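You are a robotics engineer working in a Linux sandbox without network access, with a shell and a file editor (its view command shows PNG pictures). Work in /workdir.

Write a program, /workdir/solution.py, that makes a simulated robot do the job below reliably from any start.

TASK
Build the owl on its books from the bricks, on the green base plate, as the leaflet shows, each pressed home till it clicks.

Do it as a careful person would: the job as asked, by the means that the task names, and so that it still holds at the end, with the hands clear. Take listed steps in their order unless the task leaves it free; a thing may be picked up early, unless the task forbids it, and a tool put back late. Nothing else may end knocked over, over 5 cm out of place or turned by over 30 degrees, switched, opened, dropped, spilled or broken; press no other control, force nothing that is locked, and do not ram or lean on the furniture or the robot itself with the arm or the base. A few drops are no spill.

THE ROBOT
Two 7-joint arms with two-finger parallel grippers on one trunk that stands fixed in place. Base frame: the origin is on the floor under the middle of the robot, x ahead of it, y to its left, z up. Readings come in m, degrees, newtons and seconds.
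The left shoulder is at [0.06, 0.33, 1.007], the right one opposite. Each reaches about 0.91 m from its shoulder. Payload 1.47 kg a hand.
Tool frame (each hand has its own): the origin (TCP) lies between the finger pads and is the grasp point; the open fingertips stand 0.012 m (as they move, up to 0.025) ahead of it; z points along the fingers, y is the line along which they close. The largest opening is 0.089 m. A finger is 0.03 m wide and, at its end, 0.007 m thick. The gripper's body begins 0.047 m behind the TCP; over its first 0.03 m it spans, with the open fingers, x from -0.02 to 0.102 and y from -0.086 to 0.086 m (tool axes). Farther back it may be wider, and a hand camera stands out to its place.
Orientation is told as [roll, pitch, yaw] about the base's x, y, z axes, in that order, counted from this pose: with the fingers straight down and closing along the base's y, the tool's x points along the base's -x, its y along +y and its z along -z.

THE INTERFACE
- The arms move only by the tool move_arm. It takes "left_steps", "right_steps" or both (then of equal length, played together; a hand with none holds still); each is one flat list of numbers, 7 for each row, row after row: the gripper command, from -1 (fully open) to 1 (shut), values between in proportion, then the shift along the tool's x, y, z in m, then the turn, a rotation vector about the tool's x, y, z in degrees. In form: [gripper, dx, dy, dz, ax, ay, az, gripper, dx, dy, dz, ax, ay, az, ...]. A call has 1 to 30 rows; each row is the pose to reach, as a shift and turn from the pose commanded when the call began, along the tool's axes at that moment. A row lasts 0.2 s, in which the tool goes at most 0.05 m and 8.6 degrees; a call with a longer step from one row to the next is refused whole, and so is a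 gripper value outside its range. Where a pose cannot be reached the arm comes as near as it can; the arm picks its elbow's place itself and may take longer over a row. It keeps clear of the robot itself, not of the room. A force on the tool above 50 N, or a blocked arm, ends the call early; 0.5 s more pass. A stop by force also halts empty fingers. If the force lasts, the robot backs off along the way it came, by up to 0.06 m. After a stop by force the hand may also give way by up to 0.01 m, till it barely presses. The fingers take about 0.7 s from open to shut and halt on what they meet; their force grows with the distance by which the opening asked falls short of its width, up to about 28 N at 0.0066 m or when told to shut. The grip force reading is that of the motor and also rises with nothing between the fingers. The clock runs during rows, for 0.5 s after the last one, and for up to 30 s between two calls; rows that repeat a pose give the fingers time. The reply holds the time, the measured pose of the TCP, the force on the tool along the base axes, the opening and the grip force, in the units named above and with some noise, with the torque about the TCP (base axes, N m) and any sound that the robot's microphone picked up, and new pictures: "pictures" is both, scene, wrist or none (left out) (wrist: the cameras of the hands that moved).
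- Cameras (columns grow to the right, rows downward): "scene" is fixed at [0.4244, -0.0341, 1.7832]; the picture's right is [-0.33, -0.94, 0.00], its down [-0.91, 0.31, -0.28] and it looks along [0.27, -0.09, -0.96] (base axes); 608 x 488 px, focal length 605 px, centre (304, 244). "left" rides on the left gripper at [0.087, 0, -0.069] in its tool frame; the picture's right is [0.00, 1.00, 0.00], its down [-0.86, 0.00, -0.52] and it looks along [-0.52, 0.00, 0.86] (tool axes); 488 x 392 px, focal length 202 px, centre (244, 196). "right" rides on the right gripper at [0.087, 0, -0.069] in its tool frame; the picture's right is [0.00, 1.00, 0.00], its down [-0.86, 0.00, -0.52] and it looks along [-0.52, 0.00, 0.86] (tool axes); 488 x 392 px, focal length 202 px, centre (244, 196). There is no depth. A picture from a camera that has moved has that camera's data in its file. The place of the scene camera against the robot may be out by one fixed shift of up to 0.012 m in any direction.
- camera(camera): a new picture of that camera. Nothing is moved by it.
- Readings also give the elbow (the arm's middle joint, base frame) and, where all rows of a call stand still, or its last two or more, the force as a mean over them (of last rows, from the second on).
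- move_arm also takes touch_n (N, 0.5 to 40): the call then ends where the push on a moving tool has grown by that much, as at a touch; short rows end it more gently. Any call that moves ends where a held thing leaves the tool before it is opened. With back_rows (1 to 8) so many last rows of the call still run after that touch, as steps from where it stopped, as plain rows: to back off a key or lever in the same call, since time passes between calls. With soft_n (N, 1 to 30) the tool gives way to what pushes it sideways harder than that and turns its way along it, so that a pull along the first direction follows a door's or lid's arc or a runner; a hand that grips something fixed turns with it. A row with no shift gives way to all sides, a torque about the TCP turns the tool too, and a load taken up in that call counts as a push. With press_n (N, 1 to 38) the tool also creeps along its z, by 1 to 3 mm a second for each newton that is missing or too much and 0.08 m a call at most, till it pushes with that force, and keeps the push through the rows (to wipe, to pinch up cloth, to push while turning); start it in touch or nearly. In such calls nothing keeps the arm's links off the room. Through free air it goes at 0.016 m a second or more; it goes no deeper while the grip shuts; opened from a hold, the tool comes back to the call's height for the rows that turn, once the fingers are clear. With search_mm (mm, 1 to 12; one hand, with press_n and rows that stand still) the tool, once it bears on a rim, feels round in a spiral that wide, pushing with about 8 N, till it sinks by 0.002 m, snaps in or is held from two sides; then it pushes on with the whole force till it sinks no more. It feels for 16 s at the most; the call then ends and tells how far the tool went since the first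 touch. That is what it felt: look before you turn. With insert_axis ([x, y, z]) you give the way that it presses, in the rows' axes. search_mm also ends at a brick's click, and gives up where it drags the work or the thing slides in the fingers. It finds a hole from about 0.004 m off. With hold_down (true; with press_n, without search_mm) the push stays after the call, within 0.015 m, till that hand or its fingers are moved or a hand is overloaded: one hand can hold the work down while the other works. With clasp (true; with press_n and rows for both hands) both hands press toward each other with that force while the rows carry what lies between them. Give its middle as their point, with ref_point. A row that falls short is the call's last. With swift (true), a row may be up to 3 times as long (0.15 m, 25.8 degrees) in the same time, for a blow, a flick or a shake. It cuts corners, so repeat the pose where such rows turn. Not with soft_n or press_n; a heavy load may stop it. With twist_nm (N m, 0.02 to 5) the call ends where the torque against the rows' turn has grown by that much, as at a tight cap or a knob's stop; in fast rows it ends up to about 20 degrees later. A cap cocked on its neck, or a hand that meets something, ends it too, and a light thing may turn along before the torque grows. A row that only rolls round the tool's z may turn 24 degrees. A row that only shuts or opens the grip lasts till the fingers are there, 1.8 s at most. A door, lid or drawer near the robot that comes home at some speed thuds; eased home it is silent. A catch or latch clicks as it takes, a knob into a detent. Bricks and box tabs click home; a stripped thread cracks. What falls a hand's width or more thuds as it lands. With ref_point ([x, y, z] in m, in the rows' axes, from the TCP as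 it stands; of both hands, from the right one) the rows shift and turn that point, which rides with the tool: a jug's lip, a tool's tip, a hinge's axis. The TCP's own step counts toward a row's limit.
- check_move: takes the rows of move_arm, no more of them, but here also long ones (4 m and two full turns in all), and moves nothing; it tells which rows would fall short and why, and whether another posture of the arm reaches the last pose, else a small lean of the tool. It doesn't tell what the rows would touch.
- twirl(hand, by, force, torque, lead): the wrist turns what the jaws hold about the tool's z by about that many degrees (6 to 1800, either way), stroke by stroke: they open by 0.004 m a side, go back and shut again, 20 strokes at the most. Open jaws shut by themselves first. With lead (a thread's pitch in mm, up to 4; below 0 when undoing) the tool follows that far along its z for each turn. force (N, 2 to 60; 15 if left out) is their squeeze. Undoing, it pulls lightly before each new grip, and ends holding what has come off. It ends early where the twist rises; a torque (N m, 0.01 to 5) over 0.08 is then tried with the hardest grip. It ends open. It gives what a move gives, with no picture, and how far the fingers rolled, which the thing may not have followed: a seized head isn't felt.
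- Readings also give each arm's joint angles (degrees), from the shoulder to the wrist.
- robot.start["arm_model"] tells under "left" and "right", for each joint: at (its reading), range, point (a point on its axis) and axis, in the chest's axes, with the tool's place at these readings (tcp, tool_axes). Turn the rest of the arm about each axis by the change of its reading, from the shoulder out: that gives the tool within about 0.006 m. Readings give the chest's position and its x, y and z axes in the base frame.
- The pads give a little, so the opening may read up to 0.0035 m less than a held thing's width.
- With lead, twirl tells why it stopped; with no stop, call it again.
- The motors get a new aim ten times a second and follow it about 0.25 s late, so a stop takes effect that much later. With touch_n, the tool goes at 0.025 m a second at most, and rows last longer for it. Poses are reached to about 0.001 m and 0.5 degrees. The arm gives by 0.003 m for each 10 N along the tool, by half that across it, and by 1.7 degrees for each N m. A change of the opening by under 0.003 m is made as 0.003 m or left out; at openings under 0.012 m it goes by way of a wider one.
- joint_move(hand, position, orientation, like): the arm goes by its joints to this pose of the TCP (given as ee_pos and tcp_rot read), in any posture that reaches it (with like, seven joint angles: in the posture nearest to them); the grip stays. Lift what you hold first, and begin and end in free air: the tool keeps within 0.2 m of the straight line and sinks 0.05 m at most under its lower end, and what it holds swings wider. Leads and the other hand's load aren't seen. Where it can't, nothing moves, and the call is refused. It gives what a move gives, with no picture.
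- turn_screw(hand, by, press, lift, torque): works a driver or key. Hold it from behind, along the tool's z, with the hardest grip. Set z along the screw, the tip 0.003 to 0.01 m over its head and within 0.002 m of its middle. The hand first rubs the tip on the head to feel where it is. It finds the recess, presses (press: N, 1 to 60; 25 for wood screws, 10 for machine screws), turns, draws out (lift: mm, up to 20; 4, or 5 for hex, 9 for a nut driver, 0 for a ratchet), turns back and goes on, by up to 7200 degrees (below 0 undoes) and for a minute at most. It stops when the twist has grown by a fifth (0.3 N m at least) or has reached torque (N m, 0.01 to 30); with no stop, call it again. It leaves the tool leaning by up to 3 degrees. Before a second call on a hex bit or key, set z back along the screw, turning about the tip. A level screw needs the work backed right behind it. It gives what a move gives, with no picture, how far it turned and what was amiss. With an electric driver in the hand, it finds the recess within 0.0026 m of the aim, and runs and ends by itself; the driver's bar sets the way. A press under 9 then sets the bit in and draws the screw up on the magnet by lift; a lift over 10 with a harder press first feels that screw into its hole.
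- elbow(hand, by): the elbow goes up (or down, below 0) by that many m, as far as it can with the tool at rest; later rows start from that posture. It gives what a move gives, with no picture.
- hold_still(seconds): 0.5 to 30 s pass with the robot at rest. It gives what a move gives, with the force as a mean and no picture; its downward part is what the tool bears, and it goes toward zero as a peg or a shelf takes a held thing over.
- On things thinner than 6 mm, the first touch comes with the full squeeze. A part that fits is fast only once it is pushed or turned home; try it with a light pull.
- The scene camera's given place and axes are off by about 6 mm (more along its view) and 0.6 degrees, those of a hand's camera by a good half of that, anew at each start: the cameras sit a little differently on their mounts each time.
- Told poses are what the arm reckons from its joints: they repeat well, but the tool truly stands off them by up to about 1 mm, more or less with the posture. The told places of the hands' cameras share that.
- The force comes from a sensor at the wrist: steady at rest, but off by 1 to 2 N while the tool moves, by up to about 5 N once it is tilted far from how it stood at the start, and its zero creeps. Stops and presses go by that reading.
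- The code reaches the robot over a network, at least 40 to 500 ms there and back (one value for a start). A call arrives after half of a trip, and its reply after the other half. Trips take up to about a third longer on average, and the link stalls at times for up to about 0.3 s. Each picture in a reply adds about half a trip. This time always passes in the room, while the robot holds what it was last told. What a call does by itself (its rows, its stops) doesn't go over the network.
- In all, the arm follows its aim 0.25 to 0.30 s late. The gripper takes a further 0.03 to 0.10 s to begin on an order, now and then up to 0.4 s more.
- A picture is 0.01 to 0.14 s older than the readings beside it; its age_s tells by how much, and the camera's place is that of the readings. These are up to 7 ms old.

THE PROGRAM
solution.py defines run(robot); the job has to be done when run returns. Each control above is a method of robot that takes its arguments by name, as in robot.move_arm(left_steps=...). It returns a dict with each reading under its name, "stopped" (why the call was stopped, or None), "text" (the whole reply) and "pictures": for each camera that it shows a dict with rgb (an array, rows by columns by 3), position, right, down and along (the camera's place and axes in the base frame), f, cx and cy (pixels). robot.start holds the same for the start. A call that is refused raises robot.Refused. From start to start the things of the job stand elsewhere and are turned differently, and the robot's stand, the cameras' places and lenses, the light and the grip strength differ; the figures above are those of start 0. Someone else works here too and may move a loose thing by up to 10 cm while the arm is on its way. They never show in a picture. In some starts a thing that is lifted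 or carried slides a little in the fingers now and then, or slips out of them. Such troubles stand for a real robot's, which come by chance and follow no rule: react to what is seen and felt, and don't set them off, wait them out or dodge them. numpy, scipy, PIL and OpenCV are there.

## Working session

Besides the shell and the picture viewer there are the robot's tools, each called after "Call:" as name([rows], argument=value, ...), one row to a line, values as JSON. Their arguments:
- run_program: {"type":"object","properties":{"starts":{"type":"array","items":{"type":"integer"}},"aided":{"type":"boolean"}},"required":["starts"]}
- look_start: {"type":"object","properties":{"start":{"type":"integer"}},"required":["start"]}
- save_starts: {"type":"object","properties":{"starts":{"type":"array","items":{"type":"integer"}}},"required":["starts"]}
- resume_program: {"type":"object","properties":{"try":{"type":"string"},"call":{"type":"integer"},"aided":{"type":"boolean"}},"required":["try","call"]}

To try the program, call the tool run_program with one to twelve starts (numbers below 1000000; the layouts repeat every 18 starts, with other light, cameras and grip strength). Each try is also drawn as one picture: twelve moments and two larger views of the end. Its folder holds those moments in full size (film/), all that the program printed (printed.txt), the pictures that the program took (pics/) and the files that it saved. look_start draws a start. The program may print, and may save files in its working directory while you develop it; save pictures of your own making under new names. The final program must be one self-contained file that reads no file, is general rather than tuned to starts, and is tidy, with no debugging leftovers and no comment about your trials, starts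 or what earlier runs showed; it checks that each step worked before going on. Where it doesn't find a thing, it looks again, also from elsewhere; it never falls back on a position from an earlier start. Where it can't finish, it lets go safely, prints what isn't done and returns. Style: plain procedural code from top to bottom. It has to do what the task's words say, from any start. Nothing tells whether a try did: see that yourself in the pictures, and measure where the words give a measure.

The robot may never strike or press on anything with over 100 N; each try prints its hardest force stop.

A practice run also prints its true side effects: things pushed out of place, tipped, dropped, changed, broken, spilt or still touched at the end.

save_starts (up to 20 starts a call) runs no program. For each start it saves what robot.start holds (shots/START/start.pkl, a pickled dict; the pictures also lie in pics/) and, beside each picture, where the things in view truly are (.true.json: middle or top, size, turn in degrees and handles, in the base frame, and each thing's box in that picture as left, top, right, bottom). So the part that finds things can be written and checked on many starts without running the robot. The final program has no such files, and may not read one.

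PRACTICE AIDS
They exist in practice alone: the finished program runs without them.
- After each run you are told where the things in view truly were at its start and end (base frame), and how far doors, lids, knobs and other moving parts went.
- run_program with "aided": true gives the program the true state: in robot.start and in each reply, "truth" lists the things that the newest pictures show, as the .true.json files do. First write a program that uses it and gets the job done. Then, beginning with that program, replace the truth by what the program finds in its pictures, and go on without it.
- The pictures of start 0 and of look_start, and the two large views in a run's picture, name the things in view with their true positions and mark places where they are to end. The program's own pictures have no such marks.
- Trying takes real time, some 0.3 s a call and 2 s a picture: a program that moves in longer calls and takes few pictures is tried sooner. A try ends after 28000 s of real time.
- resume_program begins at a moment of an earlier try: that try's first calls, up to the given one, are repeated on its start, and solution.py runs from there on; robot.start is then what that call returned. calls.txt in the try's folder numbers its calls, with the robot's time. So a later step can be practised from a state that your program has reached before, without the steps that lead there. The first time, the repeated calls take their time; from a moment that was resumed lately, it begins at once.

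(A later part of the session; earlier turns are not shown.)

View /workdir/tmp/l0.png

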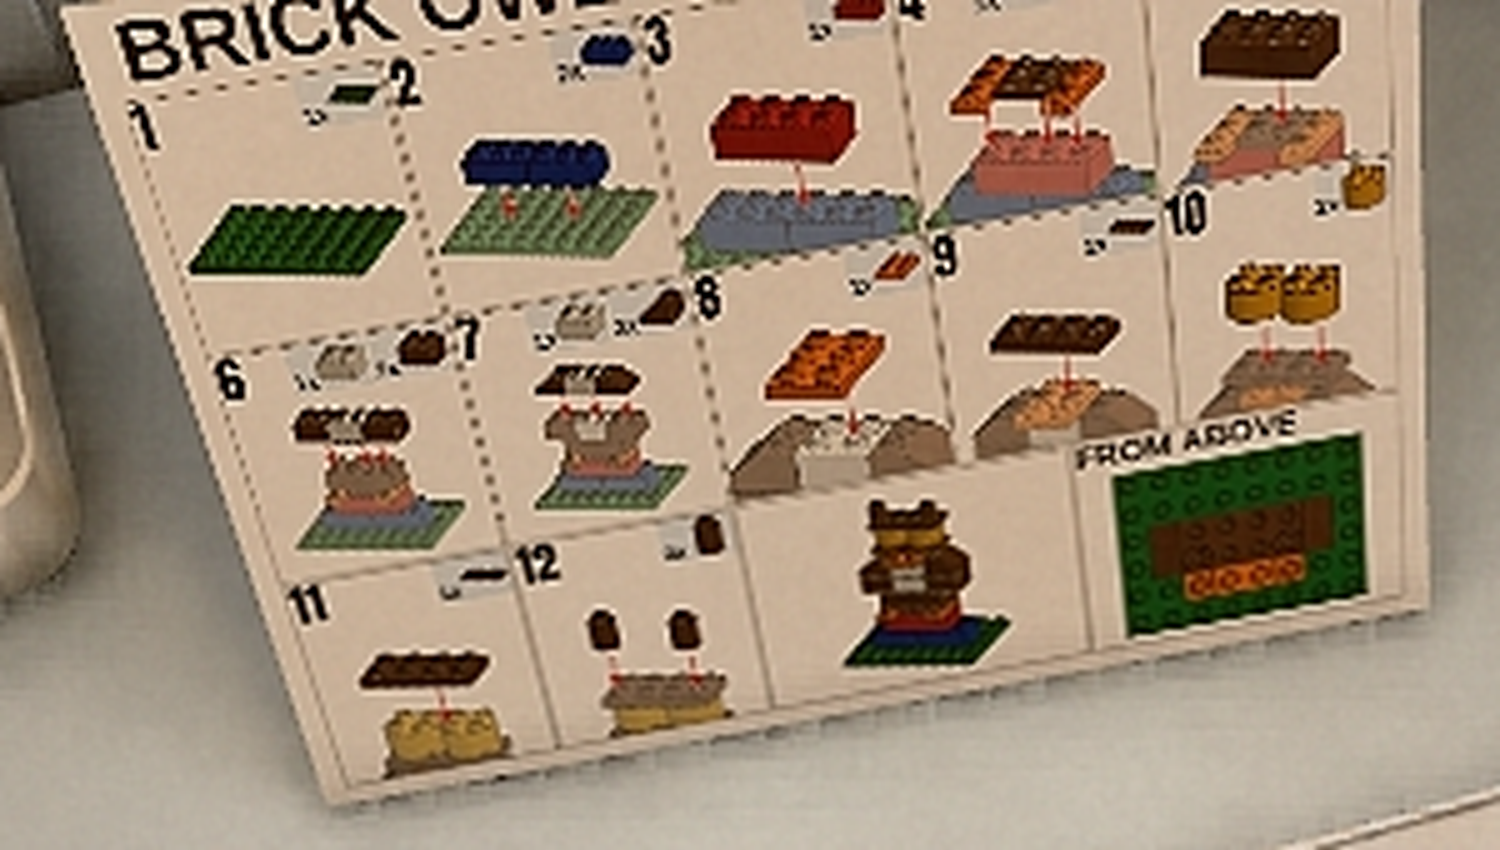

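```bash
cd /workdir; mkdir -p dev; cat > dev/lib0.py <<'E'
import numpy as np, pickle, cv2
from scipy.spatial.transform import Rotation as Rot
DOWN=np.diag([-1.,1.,-1.])
def rpy(r,p,y): return Rot.from_euler('xyz',[r,p,y],degrees=True).as_matrix()@DOWN
S={}
def pose(h):
    r=S['r']; return np.array(r[h+'_ee_pos']), rpy(*r[h+'_tcp_rot'])
def init(robot):
    S['robot']=robot; S['r']=robot.start; S['g']={'left':-1,'right':-1}; S['log']=[]
def go(h,p,R,g=None,step=0.04,turn=8,hold=0,**kw):
    if g is not None: S['g'][h]=g
    g=S['g'][h]
    while True:
        p0,R0=pose(h)
        d=R0.T@(np.array(p)-p0); a=Rot.from_matrix(R0.T@R).as_rotvec(degrees=True)
        n=int(max(1,np.ceil(np.linalg.norm(d)/step),np.ceil(np.linalg.norm(a)/turn)))
        rows=[[g,*(d*k/n),*(a*k/n)] for k in range(1,min(n,30-hold)+1)]
        rows+=rows[-1:]*hold
        S['r']=r=S['robot'].move_arm(**{h+'_steps':[float(x) for row in rows for x in row]},**kw)
        if n<=30-hold or r['stopped']: return r
def snap(h,tag=''):
    r=S['robot'].camera(camera=h)
    S['log'].append(dict(tag=tag,hand=h,pic=r['pictures'][h],truth=r.get('truth'),read={k:v for k,v in S['r'].items() if k not in('pictures','truth')},cam={k:v for k,v in r.items() if k not in('pictures','truth')}))
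    return r
def save(): pickle.dump(S['log'],open('log.pkl','wb'))
def wid(w): return float(np.clip(1-2*w/0.0888,-1,1))
E
cat dev/lib0.py > solution.py; cat >> solution.py <<'E'
def run(robot):
    init(robot)
    print([m for m in dir(robot) if not m.startswith('_')])
    BL=np.array([0.691,0.207,0.74]); e=np.array([-0.115,-0.993,0]); up=np.array([0.993*0.454,-0.115*0.454,0.891]); n=np.cross(e,up)
    print(n)
    r=go('right',[0.35,-0.45,1.05],rpy(0,0,0)); print(r['text'])
    R=rpy(0,-45,-6.6)
    for a,b in [(0.1,0.24),(0.21,0.24),(0.32,0.24),(0.32,0.15),(0.21,0.15),(0.1,0.15),(0.1,0.07),(0.15,0.07),(0.21,0.07),(0.32,0.07)]:
        c=BL+a*e+b*up+n*0.15
        p=c-R@np.array([0.087,0,-0.069])
        r=go('left',p,R,g=-1)
        print(p,r['left_ee_pos'],r['left_tcp_rot'],r['stopped'])
        r=snap('left')
    print(r['text']); print(r.keys())
    r=robot.check_move(left_steps=[-1,0,0,0.6,0,0,0]); print(r)
    save()
E
```

```text
(no output)
```

Call:
run_program(starts=[1], aided=true)

```text
start 1: the program ran to its end; ended at 21 s after 22 calls; force stops 0; side effects: none; picture: runs/003_start1/film.png
truly, at the start (base frame, m): green base plate middle [0.498, 0.032, 0.75], turned -89.0 degrees; blue two-by-three brick middle [0.432, -0.184, 0.756], turned 87.0 degrees; blue two-by-three brick middle [0.417, -0.378, 0.756], turned -17.0 degrees; red two-by-four brick middle [0.443, 0.399, 0.756], turned -91.0 degrees; orange one-by-three building plate middle [0.425, 0.231, 0.75], turned -121.0 degrees; brown two-by-two building plate middle [0.497, -0.206, 0.75], turned 93.0 degrees; orange one-by-three building plate middle [0.353, 0.276, 0.75], turned 89.0 degrees; brown two-by-four brick middle [0.531, -0.093, 0.756], turned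 31.0 degrees; brown two-by-two brick middle [0.366, -0.175, 0.756], turned 92.0 degrees; white two-by-two brick middle [0.417, -0.267, 0.756], turned -90.0 degrees; brown two-by-two brick middle [0.481, -0.322, 0.756], turned -63.0 degrees; brown two-by-two sloped brick middle [0.5, 0.393, 0.756], turned -77.0 degrees; white two-by-two brick middle [0.444, -0.126, 0.756], turned 166.0 degrees; brown two-by-two sloped brick middle [0.483, 0.202, 0.756], turned -121.0 degrees; orange two-by-three building plate middle [0.38, 0.167, 0.75], turned 21.0 degrees; brown two-by-four building plate middle [0.438, 0.301, 0.75], turned -88.0 degrees
truly, at the end (base frame, m): green base plate middle [0.498, 0.032, 0.75], turned -89.0 degrees; blue two-by-three brick middle [0.432, -0.184, 0.756], turned 87.0 degrees; blue two-by-three brick middle [0.417, -0.378, 0.756], turned -17.0 degrees; red two-by-four brick middle [0.443, 0.399, 0.756], turned -91.0 degrees; orange one-by-three building plate middle [0.425, 0.231, 0.75], turned -121.0 degrees; brown two-by-two building plate middle [0.497, -0.206, 0.75], turned 93.0 degrees; orange one-by-three building plate middle [0.353, 0.276, 0.75], turned 89.0 degrees; brown two-by-four brick middle [0.531, -0.093, 0.756], turned 31.0 degrees; brown two-by-two brick middle [0.366, -0.175, 0.756], turned 92.0 degrees; white two-by-two brick middle [0.417, -0.267, 0.756], turned -90.0 degrees; brown two-by-two brick middle [0.481, -0.322, 0.756], turned -63.0 degrees; brown two-by-two sloped brick middle [0.5, 0.393, 0.756], turned -77.0 degrees; white two-by-two brick middle [0.444, -0.126, 0.756], turned 166.0 degrees; brown two-by-two sloped brick middle [0.483, 0.202, 0.756], turned -121.0 degrees; orange two-by-three building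 plate middle [0.38, 0.167, 0.75], turned 21.0 degrees; brown two-by-four building plate middle [0.438, 0.301, 0.75], turned -88.0 degrees
5], 'size': [0.128, 0.096, 0.011], 'yaw': -89.0, 'tilt': 0, 'foot_top_z': [0.745, 0.755]}, {'name': 'blue two-by-three brick', 'centre': [0.432, -0.184, 0.756], 'size': [0.048, 0.032, 0.023], 'yaw': 87.0, 'tilt': 0, 'foot_top_z': [0.745, 0.768]}, {'name': 'blue two-by-three brick', 'centre': [0.417, -0.378, 0.756], 'size': [0.048, 0.032, 0.023], 'yaw': -17.0, 'tilt': 0, 'foot_top_z': [0.745, 0.768]}, {'name': 'red two-by-four brick', 'centre': [0.443, 0.399, 0.756], 'size': [0.064, 0.032, 0.023], 'yaw': -91.0, 'tilt': 0, 'foot_top_z': [0.745, 0.768]}, {'name': 'orange one-by-three building plate', 'centre': [0.425, 0.231, 0.75], 'size': [0.048, 0.016, 0.011], 'yaw': -121.0, 'tilt': 0, 'foot_top_z': [0.745, 0.755]}, {'name': 'brown two-by-two building plate', 'centre': [0.497, -0.206, 0.75], 'size': [0.032, 0.032, 0.011], 'yaw': 93.0, 'tilt': 0, 'foot_top_z': [0.745, 0.755]}, {'name': 'orange one-by-three building plate', 'centre': [0.353, 0.276, 0.75], 'size': [0.048, 0.016, 0.011], 'yaw': 89.0, 'tilt': 0, 'foot_top_z': [0.745, 0.755]}, {'name': 'brown two-by-four brick', 'centre': [0.531, -0.093, 0.756], 'size': [0.064, 0.032, 0.023], 'yaw': 31.0, 'tilt': 0, 'foot_top_z': [0.745, 0.768]}, {'name': 'brown two-by-two brick', 'centre': [0.366, -0.175, 0.756], 'size': [0.032, 0.032, 0.023], 'yaw': 92.0, 'tilt': 0, 'foot_top_z': [0.745, 0.768]}, {'name': 'white two-by-two brick', 'centre': [0.417, -0.267, 0.756], 'size': [0.032, 0.032, 0.023], 'yaw': -90.0, 'tilt': 0, 'foot_top_z': [0.745, 0.768]}, {'name': 'brown two-by-two brick', 'centre': [0.481, -0.322, 0.756], 'size': [0.032, 0.032, 0.023], 'yaw': -63.0, 'tilt': 0, 'foot_top_z': [0.745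, 0.768]}, {'name': 'brown two-by-two sloped brick', 'centre': [0.5, 0.393, 0.756], 'size': [0.032, 0.032, 0.023], 'yaw': -77.0, 'tilt': 0, 'foot_top_z': [0.745, 0.768]}, {'name': 'white two-by-two brick', 'centre': [0.444, -0.126, 0.756], 'size': [0.032, 0.032, 0.023], 'yaw': 166.0, 'tilt': 0, 'foot_top_z': [0.745, 0.768]}, {'name': 'brown two-by-two sloped brick', 'centre': [0.483, 0.202, 0.756], 'size': [0.032, 0.032, 0.023], 'yaw': -121.0, 'tilt': 0, 'foot_top_z': [0.745, 0.768]}, {'name': 'orange two-by-three building plate', 'centre': [0.38, 0.167, 0.75], 'size': [0.048, 0.032, 0.011], 'yaw': 21.0, 'tilt': 0, 'foot_top_z': [0.745, 0.755]}, {'name': 'brown two-by-four building plate', 'centre': [0.438, 0.301, 0.75], 'size': [0.064, 0.032, 0.011], 'yaw': -88.0, 'tilt': 0, 'foot_top_z': [0.745, 0.755]}], 'pictures': {}}
```

```bash
cd /workdir; ls runs/003_start1 runs/003_start1/*/; cut -c1-420 runs/003_start1/printed.txt; cat runs/003_start1/calls.txt | cut -c1-200 | head -8; cat > tmp/b.py <<'E'
import pickle, numpy as np, cv2
from PIL import Image
L=pickle.load(open('runs/003_start1/log.pkl','rb'))
ims=[l['pic']['rgb'] for l in L]
ims+= [ims[0]*0]*2
Image.fromarray(np.vstack([np.hstack(ims[i:i+4]) for i in (0,4,8)])).save('tmp/m.png')
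E
python3 tmp/b.py
```

```text
runs/003_start1:
calls.txt
film
film.png
log.pkl
pics
printed.txt
solution.py

runs/003_start1/film/:
00_0s.png
01_0s.png
02_6s.png
03_6s.png
04_6s.png
05_11s.png
06_11s.png
07_16s.png
08_16s.png
09_16s.png
10_21s.png
11_21s.png

runs/003_start1/pics/:
000_left.json
000_left.png
000_right.json
000_right.png
000_scene.json
000_scene.png
004_left.json
004_left.png
006_left.json
006_left.png
008_left.json
008_left.png
010_left.json
010_left.png
013_left.json
013_left.png
015_left.json
015_left.png
018_left.json
018_left.png
020_left.json
020_left.png
022_left.json
022_left.png
024_left.json
024_left.png
['Refused', 'start']
[-0.884763   0.102465   0.4536704]
clock: 3.0
left_ee_pos: [0.4367, 0.1525, 1.0357]
left_tcp_rot: [0.0, 0.0, -0.1]
left_ft_force: [0.2, 0.0, 0.2]
left_torque: [0.0, 0.04, 0.0]
left_width: 0.0888
left_gripper_force: 0.0
left_joint angles: [49.3, -13.1, -21.7, 118.4, -5.0, 73.9, -150.6]
left_elbow: [0.0632, 0.3571, 1.303]
right_ee_pos: [0.351, -0.4492, 1.0503]
right_tcp_rot: [0.0, 0.0, -0.1]
right_ft_force: [0.0, 0.1, -0.3]
right_torque: [-0.01, -0.01, 0.0]
right_width: 0.0888
right_gripper_force: 0.1
right_joint angles: [46.4, -53.6, -43.8, 130.0, -33.9, 93.6, -165.6]
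right_elbow: [-0.0609, -0.5099, 1.2111]
right joints allow a turn about the tool's z of: [360.0, -50.0]
chest position: [-0.0, 0.0002, 1.0069]
chest axes: [[1.0, 0.0, 0.0], [0.0, 1.0, 0.0], [0.0, 0.0, 1.0]]
[0.76456045 0.09786079 1.03461848] [0.7651, 0.0983, 1.0339] [0.1, -44.7, -6.6] None
[ 0.75191045 -0.01136921  1.03461848] [0.7514, -0.0112, 1.0357] [-0.3, -45.4, -6.3] None
[ 0.73926045 -0.12059921  1.03461848] [0.739, -0.1211, 1.0339] [0.2, -45.0, -6.8] None
[ 0.69868647 -0.11590031  0.95442848] [0.6981, -0.1151, 0.9542] [0.2, -45.0, -6.8] None
[ 0.71133647 -0.00667031  0.95442848] [0.7122, -0.0071, 0.9545] [0.1, -45.1, -6.7] None
[0.72398647 0.10255969 0.95442848] [0.7233, 0.1006, 0.9542] [0.0, -44.7, -6.5] None
[0.68792071 0.10673649 0.88314848] [0.6886, 0.1078, 0.8829] [-0.2, -45.1, -6.4] None
[0.68217071 0.05708649 0.88314848] [0.6818, 0.0582, 0.8833] [-0.2, -45.1, -6.4] None
[ 0.67527071 -0.00249351  0.88314848] [0.6759, -0.0011, 0.8839] [0.3, -44.8, -6.8] None
[ 0.66262071 -0.11172351  0.88314848] [0.6624, -0.112, 0.8833] [0.0, -45.3, -6.6] None
taken
dict_keys(['stopped', 'text', 'taken', 'truth', 'pictures'])
{'stopped': None, 'text': 'left hand would fall short: row 1 (row 1: the arm is stretched; short by 0.43 m and 0.0 degrees; no clear posture reaches the last pose from here)', 'left hand would fall short': 'row 1 (row 1: the arm is stretched; short by 0.43 m and 0.0 degrees; no clear posture reaches the last pose from here)', 'truth': [{'name': 'green base plate', 'centre': [0.498, 0.032, 0.75], 'size': [0.128, 0.096
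1 3.0 s move_arm
2 5.7 s move_arm
3 5.8 s camera
4 7.4 s move_arm
5 7.5 s camera
6 9.0 s move_arm
7 9.1 s camera
8 10.6 s move_arm
```

View /workdir/tmp/m.png

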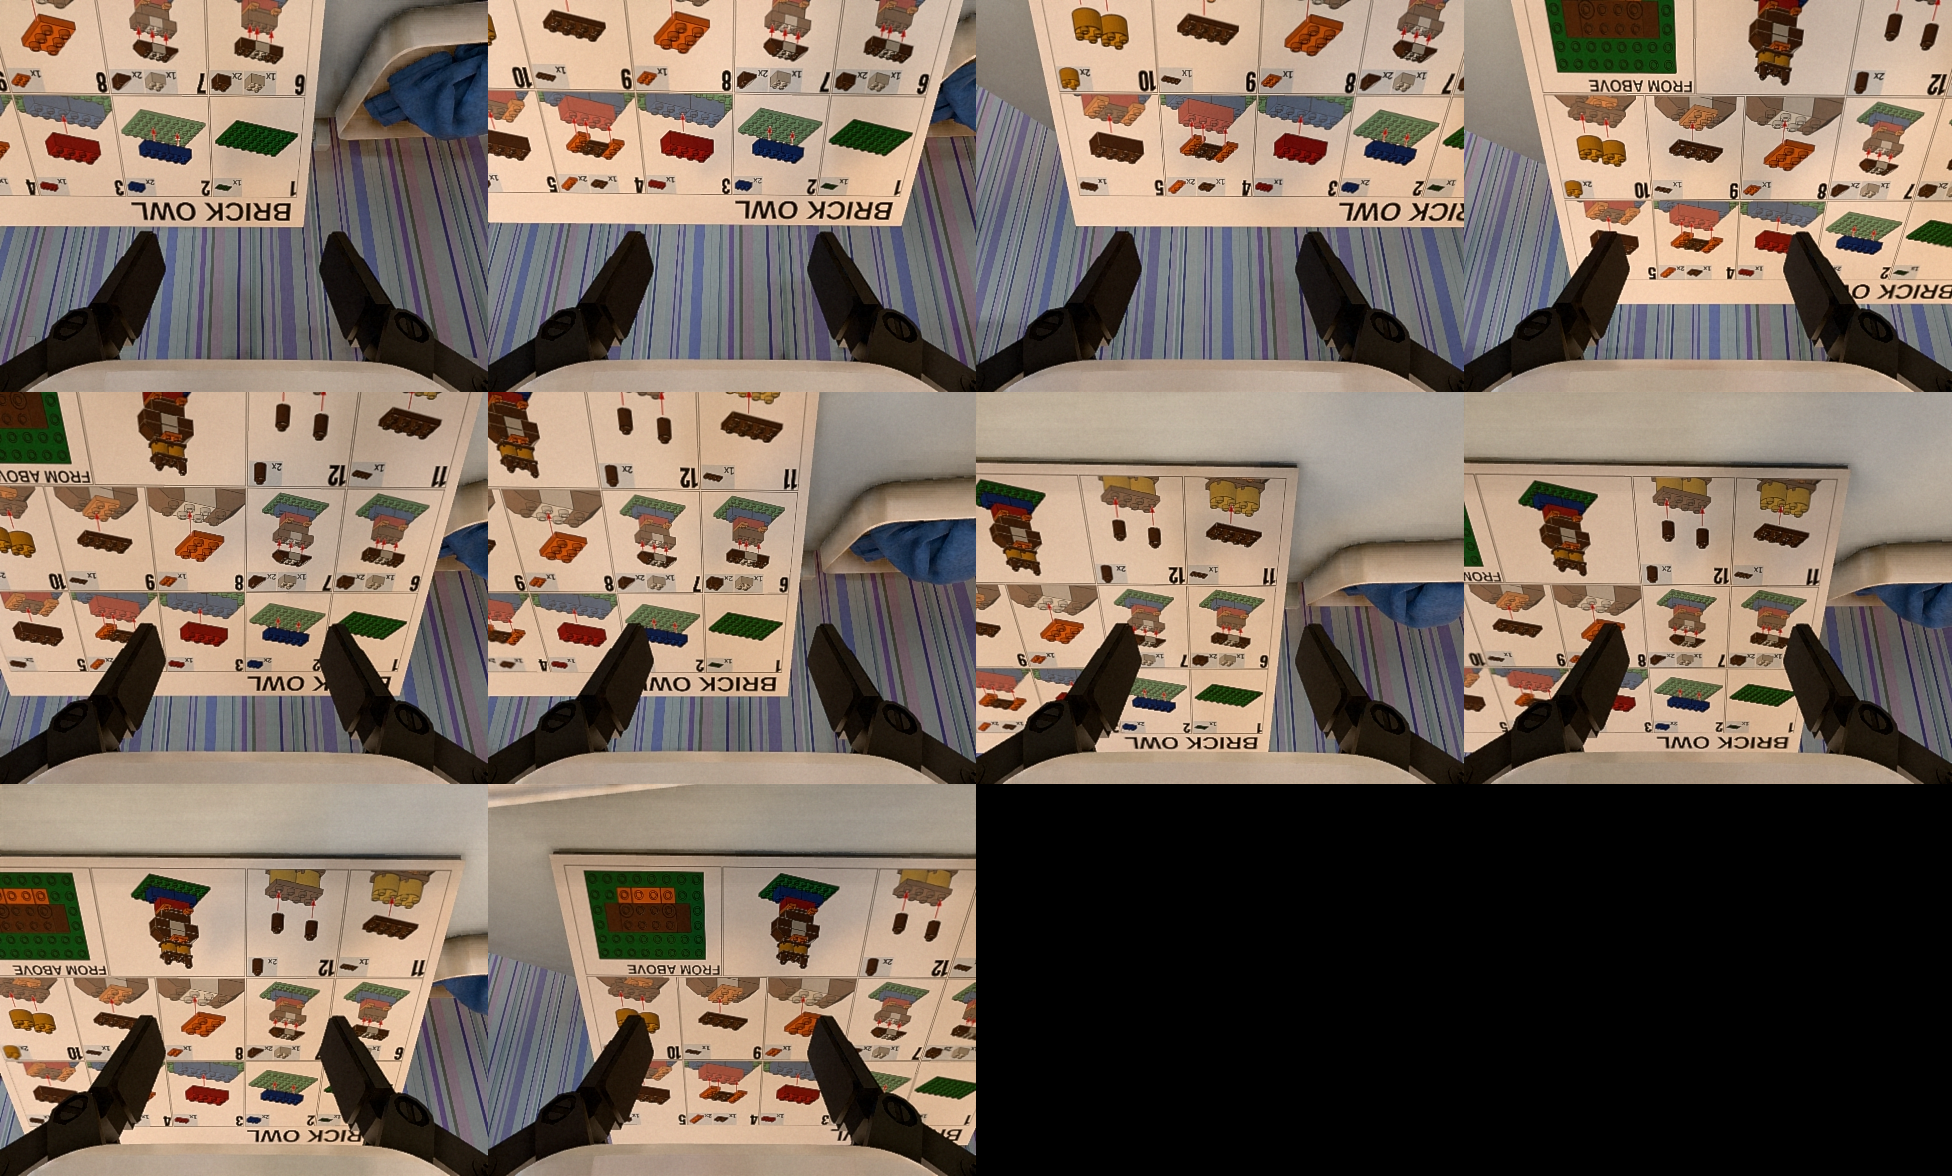

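```bash
cd /workdir; cat > tmp/b.py <<'E'
import pickle, numpy as np, cv2
from PIL import Image
L=pickle.load(open('runs/003_start1/log.pkl','rb'))
BL=np.array([0.691,0.207,0.74]); e=np.array([-0.115,-0.993,0]); up=np.array([0.993*0.454,-0.115*0.454,0.891]); n=np.cross(e,up)
def cell(i,a,b,w=0.1,h=0.1,N=480):
    p=L[i]['pic']
    A,B=np.meshgrid(np.linspace(a-w/2,a+w/2,N),np.linspace(b+h/2,b-h/2,N))
    P=BL+A[...,None]*e+B[...,None]*up-p['position']
    z=P@p['along']; u=p['cx']+p['f']*(P@p['right'])/z; v=p['cy']+p['f']*(P@p['down'])/z
    im=cv2.remap(p['rgb'],u.astype('f4'),v.astype('f4'),cv2.INTER_CUBIC)
    return (255*(im/255.)**0.65).astype('u1')
c=[cell(0,.13,.215),cell(1,.21,.215),cell(2,.29,.215),cell(2,.37,.215),cell(5,.05,.135),cell(5,.13,.135),cell(4,.21,.135),cell(3,.29,.135),cell(3,.37,.135),cell(7,.13,.05),cell(8,.23,.05),cell(9,.35,.05,.12,.12)]
Image.fromarray(np.vstack([np.hstack(c[i:i+4]) for i in (0,4,8)])).save('tmp/m.png')
E
python3 tmp/b.py
```

```text
(no output)
```

View /workdir/tmp/m.png

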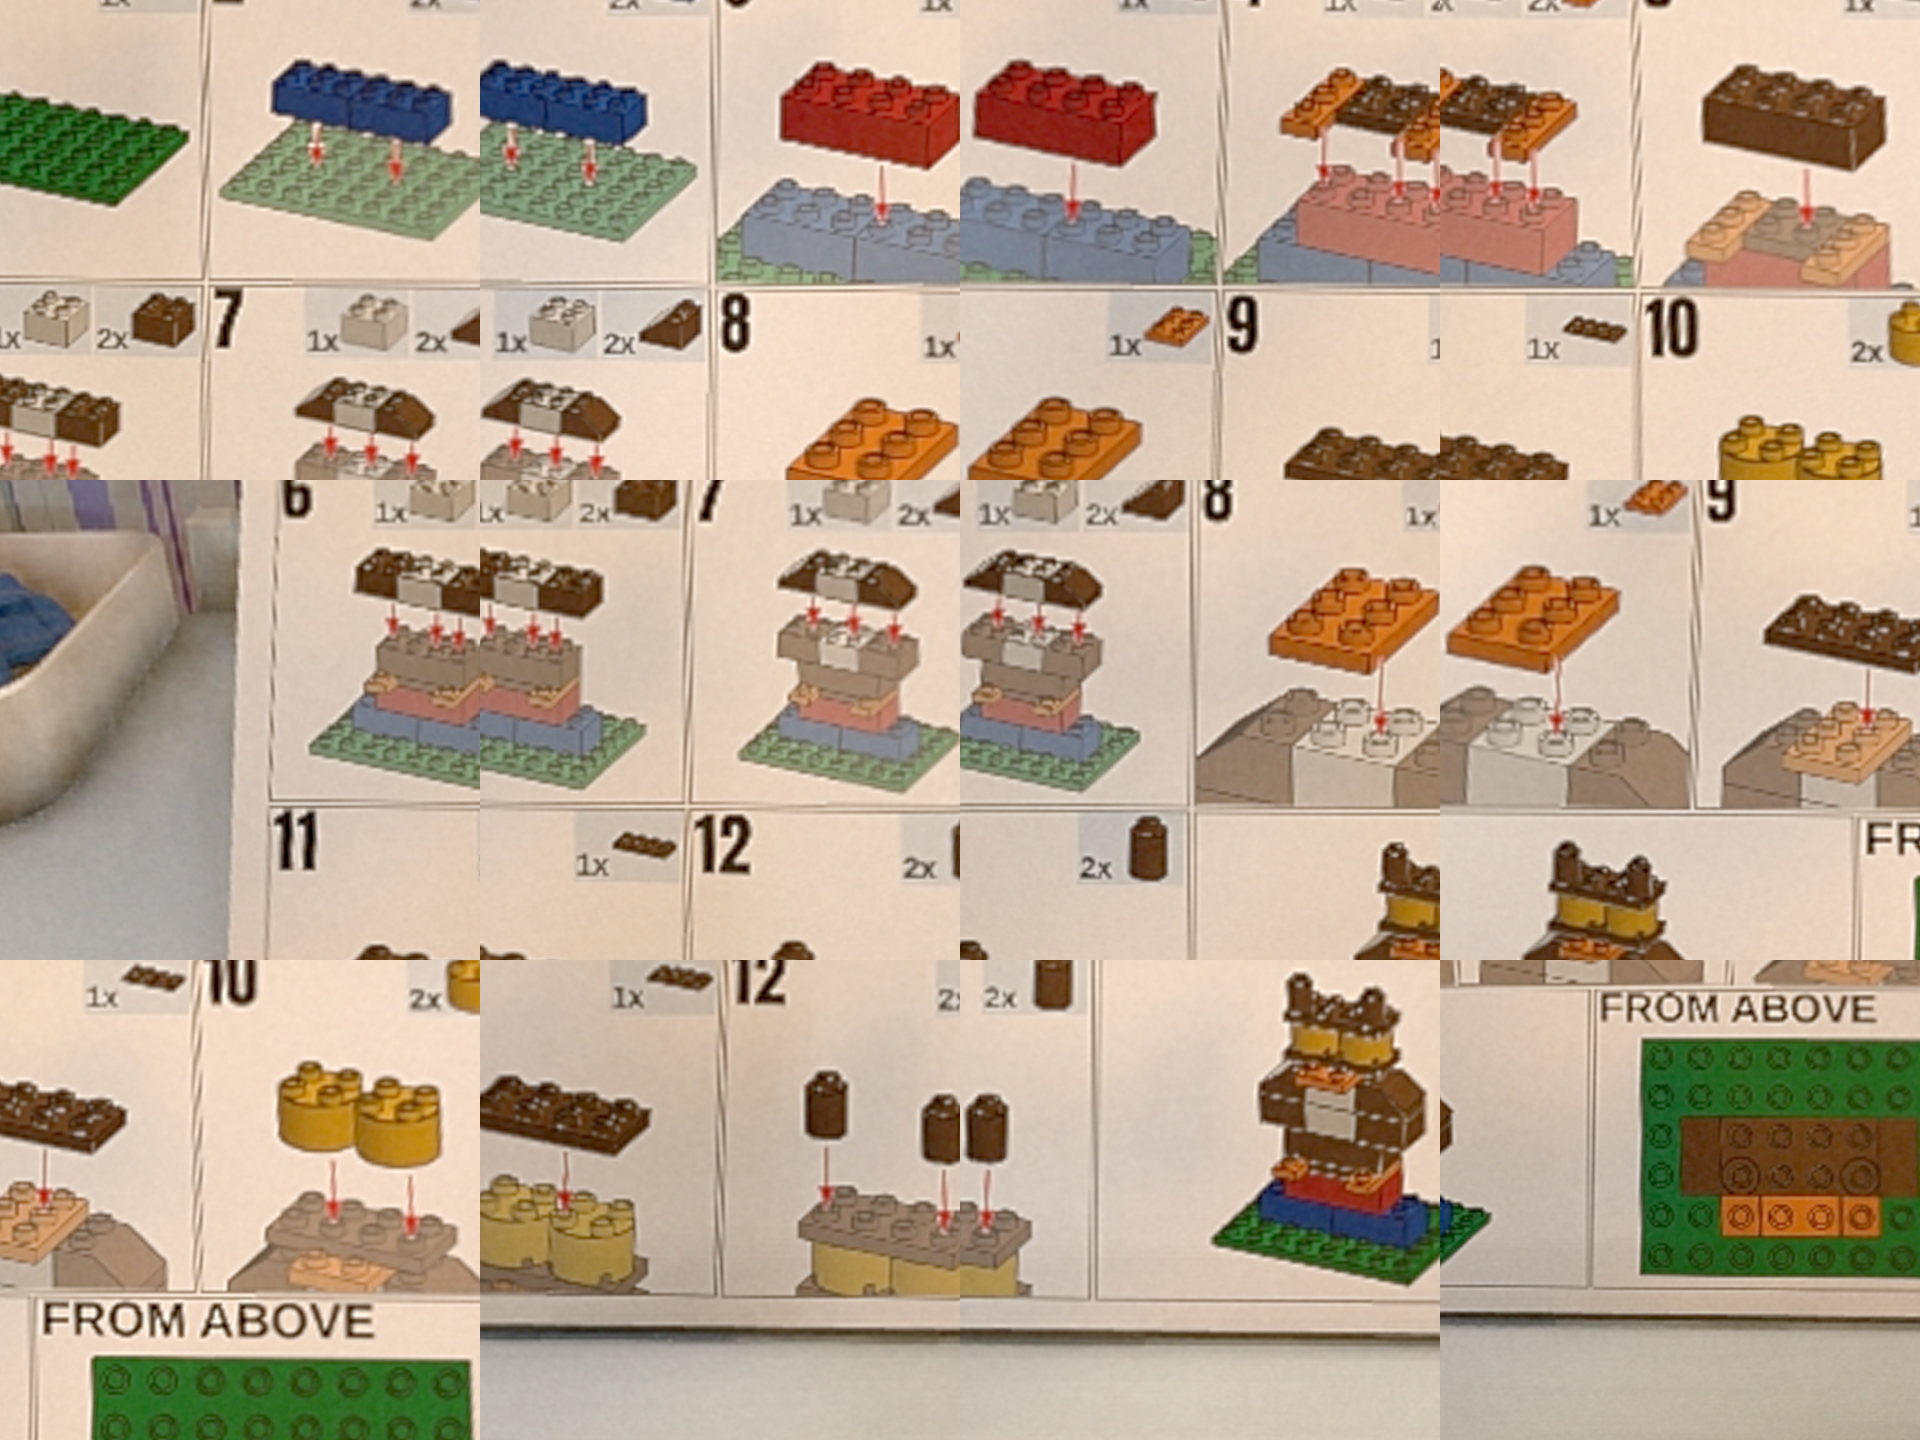

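```bash
cd /workdir
cat > dev/lib0.py <<'E'
import numpy as np, pickle, cv2
from scipy.spatial.transform import Rotation as Rot
DOWN=np.diag([-1.,1.,-1.])
def rpy(r,p,y): return Rot.from_euler('xyz',[r,p,y],degrees=True).as_matrix()@DOWN
S={}
def pose(h):
    r=S['r']; return np.array(r[h+'_ee_pos']), rpy(*r[h+'_tcp_rot'])
def init(robot):
    S['robot']=robot; S['r']=robot.start; S['g']={'left':-1,'right':-1}; S['log']=[]
    S['c']={h:pose(h) for h in('left','right')}
def show(h,tag=''):
    r=S['r']; p,R=pose(h); c,C=S['c'][h]
    ex={k:v for k,v in r.items() if k not in S['robot'].start and 'allow' not in k}
    print(tag,'t',r['clock'],'p',p,'err mm',np.round((p-c)*1e3,1),'deg',np.round(Rot.from_matrix(R@C.T).as_rotvec(degrees=True),1),'F',r[h+'_ft_force'],'T',r[h+'_torque'],'w',r[h+'_width'],r[h+'_gripper_force'],'j7',r[h+'_joint angles'][6],r['stopped'],ex)
def sync(h):
    S['r']=S['robot'].hold_still(seconds=0.5); show(h,'sync'); S['c'][h]=pose(h)
def go(h,p=None,R=None,g=None,step=0.04,turn=8,hold=0,tag='',**kw):
    if g is not None: S['g'][h]=g
    g=S['g'][h]
    if p is None: p=S['c'][h][0]
    if R is None: R=S['c'][h][1]
    while True:
        p0,R0=S['c'][h]
        d=R0.T@(np.array(p)-p0); a=Rot.from_matrix(R0.T@R).as_rotvec(degrees=True)
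        n=int(max(1,np.ceil(np.linalg.norm(d)/step),np.ceil(np.linalg.norm(a)/turn)))
        rows=[[g,*(d*k/n),*(a*k/n)] for k in range(1,min(n,30-hold)+1)]
        rows+=rows[-1:]*hold
        S['r']=r=S['robot'].move_arm(**{h+'_steps':[float(x) for row in rows for x in row]},**kw)
        S['c'][h]=(p0+R0@np.array(rows[-1][1:4]),R0@Rot.from_rotvec(rows[-1][4:],degrees=True).as_matrix())
        show(h,tag)
        if r['stopped'] or 'press_n' in kw: S['c'][h]=(pose(h)[0],S['c'][h][1])
        if n<=30-hold or r['stopped']: return r
def up(h,dz,**kw): return go(h,S['c'][h][0]+[0,0,dz],**kw)
def snap(h,tag=''):
    r=S['robot'].camera(camera=h)
    S['log'].append(dict(tag=tag,hand=h,pic=r['pictures'][h],truth=r.get('truth'),read={k:v for k,v in S['r'].items() if k not in('pictures','truth')}))
    return r
def save(): pickle.dump(S['log'],open('log.pkl','wb'))
def wid(w): return float(np.clip(1-2*w/0.0888,-1,1))
def tip(w): return 0.012+np.sqrt(0.055**2-(0.035465-(0.0888-w)/2)**2)-0.042039
E
cat dev/lib0.py > solution.py; cat >> solution.py <<'E'
def run(robot):
    init(robot); h='right'
    try:
        go('left',[0.35,0.30,1.05],rpy(0,0,60))
        go(h,[0.43,-0.17,1.0],rpy(0,0,-70),hold=3)
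        sync(h)
        B=np.array([0.498,0.032,0.745])
        go(h,[0.40,-0.05,0.85],hold=3)
        for w in (0.0888,0.064,0.048,0.032,0.016,0):
            go(h,[0.40,-0.05,0.78],g=wid(w),hold=3,tag='open')
            go(h,[0.40,-0.05,0.74],step=0.002,touch_n=2,tag='touch')
            print('tip',pose(h)[0][2]-0.745,tip(S['r'][h+'_width']))
            up(h,0.01,hold=2); sync(h)
        for yaw,z,off in [(-90,0.80,0),(-90,0.88,0.0),(-135,0.82,0),(-180,0.80,0.01),(-180,0.9,0.02),(-225,0.82,0),(-270,0.80,0),(-270,0.95,0)]:
            R=rpy(0,0,yaw)
            go(h,np.array([B[0],B[1],z])-R[:,0]*off,R,g=-1,hold=3,tag='cal'); snap(h,'cal')
        go(h,R=rpy(0,0,-180))
        R=rpy(0,0,-93)
        go(h,[0.432,-0.184,0.82],R,hold=3); snap(h,'look')
        go(h,[0.432,-0.184,0.745+0.008+tip(0.032)],R,g=wid(0.05),hold=3,step=0.01); snap(h,'at')
        go(h,g=1,hold=3,tag='grip'); snap(h,'grip')
        up(h,0.05,hold=2); snap(h,'held')
        R=rpy(0,0,-89); T=B+0.024*np.array([np.cos(np.radians(-89)),np.sin(np.radians(-89)),0])
        z=0.745+0.0064+0.008+tip(0.032)
        go(h,[T[0],T[1],z+0.04],R)
        go(h,[T[0],T[1],z+0.008],R,hold=3,step=0.01); snap(h,'over')
        print('seat z',z)
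        go(h,[T[0],T[1],z-0.003],R,step=0.001,touch_n=3,tag='touch'); snap(h,'touch')
        r=go(h,hold=9,press_n=25,search_mm=3,tag='press'); print(r['text']); snap(h,'pressed')
        up(h,0.02,step=0.002,hold=2,tag='lift'); snap(h,'lift'); sync(h)
        go(h,S['c'][h][0]+[-0.07,0,0],step=0.01,hold=2)
        up(h,-0.03,step=0.002,touch_n=3,tag='down')
        go(h,g=wid(0.05),hold=3)
        up(h,0.1); snap(h,'end')
    finally: save()
E
```

```text
(no output)
```

Call:
run_program(starts=[1], aided=true)

```text
start 1: the program ran to its end; ended at 113 s after 68 calls; force stops 0; side effects: none; picture: runs/004_start1/film.png
truly, at the start (base frame, m): green base plate middle [0.498, 0.032, 0.75], turned -89.0 degrees; blue two-by-three brick middle [0.432, -0.184, 0.756], turned 87.0 degrees; blue two-by-three brick middle [0.417, -0.378, 0.756], turned -17.0 degrees; red two-by-four brick middle [0.443, 0.399, 0.756], turned -91.0 degrees; orange one-by-three building plate middle [0.425, 0.231, 0.75], turned -121.0 degrees; brown two-by-two building plate middle [0.497, -0.206, 0.75], turned 93.0 degrees; orange one-by-three building plate middle [0.353, 0.276, 0.75], turned 89.0 degrees; brown two-by-four brick middle [0.531, -0.093, 0.756], turned 31.0 degrees; brown two-by-two brick middle [0.366, -0.175, 0.756], turned 92.0 degrees; white two-by-two brick middle [0.417, -0.267, 0.756], turned -90.0 degrees; brown two-by-two brick middle [0.481, -0.322, 0.756], turned -63.0 degrees; brown two-by-two sloped brick middle [0.5, 0.393, 0.756], turned -77.0 degrees; white two-by-two brick middle [0.444, -0.126, 0.756], turned 166.0 degrees; brown two-by-two sloped brick middle [0.483, 0.202, 0.756], turned -121.0 degrees; orange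 two-by-three building plate middle [0.38, 0.167, 0.75], turned 21.0 degrees; brown two-by-four building plate middle [0.438, 0.301, 0.75], turned -88.0 degrees
truly, at the end (base frame, m): green base plate middle [0.432, 0.029, 0.75], turned -91.0 degrees; blue two-by-three brick middle [0.431, 0.005, 0.763], turned 89.0 degrees; blue two-by-three brick middle [0.417, -0.378, 0.756], turned -17.0 degrees; red two-by-four brick middle [0.443, 0.399, 0.756], turned -91.0 degrees; orange one-by-three building plate middle [0.425, 0.231, 0.75], turned -121.0 degrees; brown two-by-two building plate middle [0.497, -0.206, 0.75], turned 93.0 degrees; orange one-by-three building plate middle [0.353, 0.276, 0.75], turned 89.0 degrees; brown two-by-four brick middle [0.531, -0.093, 0.756], turned 31.0 degrees; brown two-by-two brick middle [0.366, -0.175, 0.756], turned 92.0 degrees; white two-by-two brick middle [0.417, -0.267, 0.756], turned -90.0 degrees; brown two-by-two brick middle [0.481, -0.322, 0.756], turned -63.0 degrees; brown two-by-two sloped brick middle [0.5, 0.393, 0.756], turned -77.0 degrees; white two-by-two brick middle [0.444, -0.125, 0.756], turned 166.0 degrees; brown two-by-two sloped brick middle [0.483, 0.202, 0.756], turned -121.0 degrees; orange two-by-three building plate middle [0.38, 0.167, 0.75], turned 21.0 degrees; brown two-by-four building plate middle [0.438, 0.301, 0.75], turned -88.0 degrees
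.1]
left_ft_force: [0.1, 0.1, 0.4]
left_mean force: [-0.04, -0.1, 0.31]
left_torque: [0.0, -0.01, -0.01]
left_width: 0.0888
left_gripper_force: 0.0
left_joint angles: [29.2, -39.4, -16.7, 135.9, -10.5, 82.2, -102.4]
left_elbow: [-0.061, 0.415, 1.2648]
right_ee_pos: [0.5013, 0.0048, 0.7853]
right_tcp_rot: [-0.3, 0.1, -91.2]
right_ft_force: [0.2, 0.4, -0.6]
right_mean force: [-0.93, -0.78, 7.97]
right_torque: [-0.04, 0.01, 0.0]
right_width: 0.0315
right_gripper_force: 22.9
right_joint angles: [62.2, 33.4, -27.7, 107.3, 21.7, 44.8, -66.1]
right_elbow: [0.1748, -0.1642, 1.2258]
right joints allow a turn about the tool's z of: [260.0, -160.0]
the right tool went since the first touch: [0.0026, -0.0035, -0.0033]
chest position: [0.0001, 0.0002, 1.0069]
chest axes: [[1.0, 0.0, -0.0001], [0.0, 1.0, 0.0], [0.0001, 0.0, 1.0]]
heard: click
stopped in row 10 (right hand): it sank and bears again, or is held from two sides; the commanded pose is now the measured one
lift t 103.1 p [0.502  0.0051 0.805 ] err mm [ 0.7  0.3 -0.3] deg [ 0.1  0.2 -2.2] F [0.0, 0.4, -0.8] T [-0.07, 0.0, 0.0] w 0.0315 23.1 j7 -65.1 None {'left_mean force': [-0.07, -0.02, 0.37], 'right_mean force': [-0.1, 0.3, -0.82]}
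sync t 104.3 p [0.502  0.005  0.8049] err mm [ 0.7  0.2 -0.4] deg [ 0.1  0.2 -2.2] F [0.0, 0.4, -0.9] T [-0.07, 0.0, -0.01] w 0.0315 23.2 j7 -65.1 None {'left_mean force': [-0.09, -0.02, 0.35], 'right_mean force': [-0.09, 0.28, -0.85]}
 t 107.0 p [0.4311 0.0047 0.805 ] err mm [-0.9 -0.3  0.1] deg [0. 0. 0.] F [0.1, 0.3, -0.5] T [-0.06, 0.01, 0.01] w 0.0315 23.4 j7 -58.3 None {'left_mean force': [-0.05, -0.04, 0.34], 'right_mean force': [-0.05, 0.33, -0.49]}
down t 110.2 p [0.4316 0.0049 0.7851] err mm [-0.4 -0.1 10.2] deg [0. 0. 0.] F [-0.1, 0.5, 0.5] T [-0.15, 0.04, 0.01] w 0.0315 22.9 j7 -60.5 stopped in row 13 (right hand): the force on the tool changed by as much as was asked; the commanded pose now lies on the row's line, as far along as the tool got {'stopped in row 13 (right hand)': "the force on the tool changed by as much as was asked; the commanded pose now lies on the row's line, as far along as the tool got"}
 t 111.9 p [0.4315 0.0049 0.7851] err mm [-0.1  0.   0. ] deg [0. 0. 0.] F [-0.1, 0.4, 0.0] T [-0.06, -0.01, 0.0] w 0.0496 0.1 j7 -60.5 None {'left_mean force': [-0.08, 0.03, 0.27], 'right_mean force': [-0.03, 0.57, 0.09]}
 t 113.2 p [0.4315 0.0049 0.8858] err mm [-0.1  0.   0.7] deg [0. 0. 0.] F [0.1, 0.6, 0.0] T [-0.1, 0.01, 0.01] w 0.0496 0.0 j7 -53.3 None {}
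```

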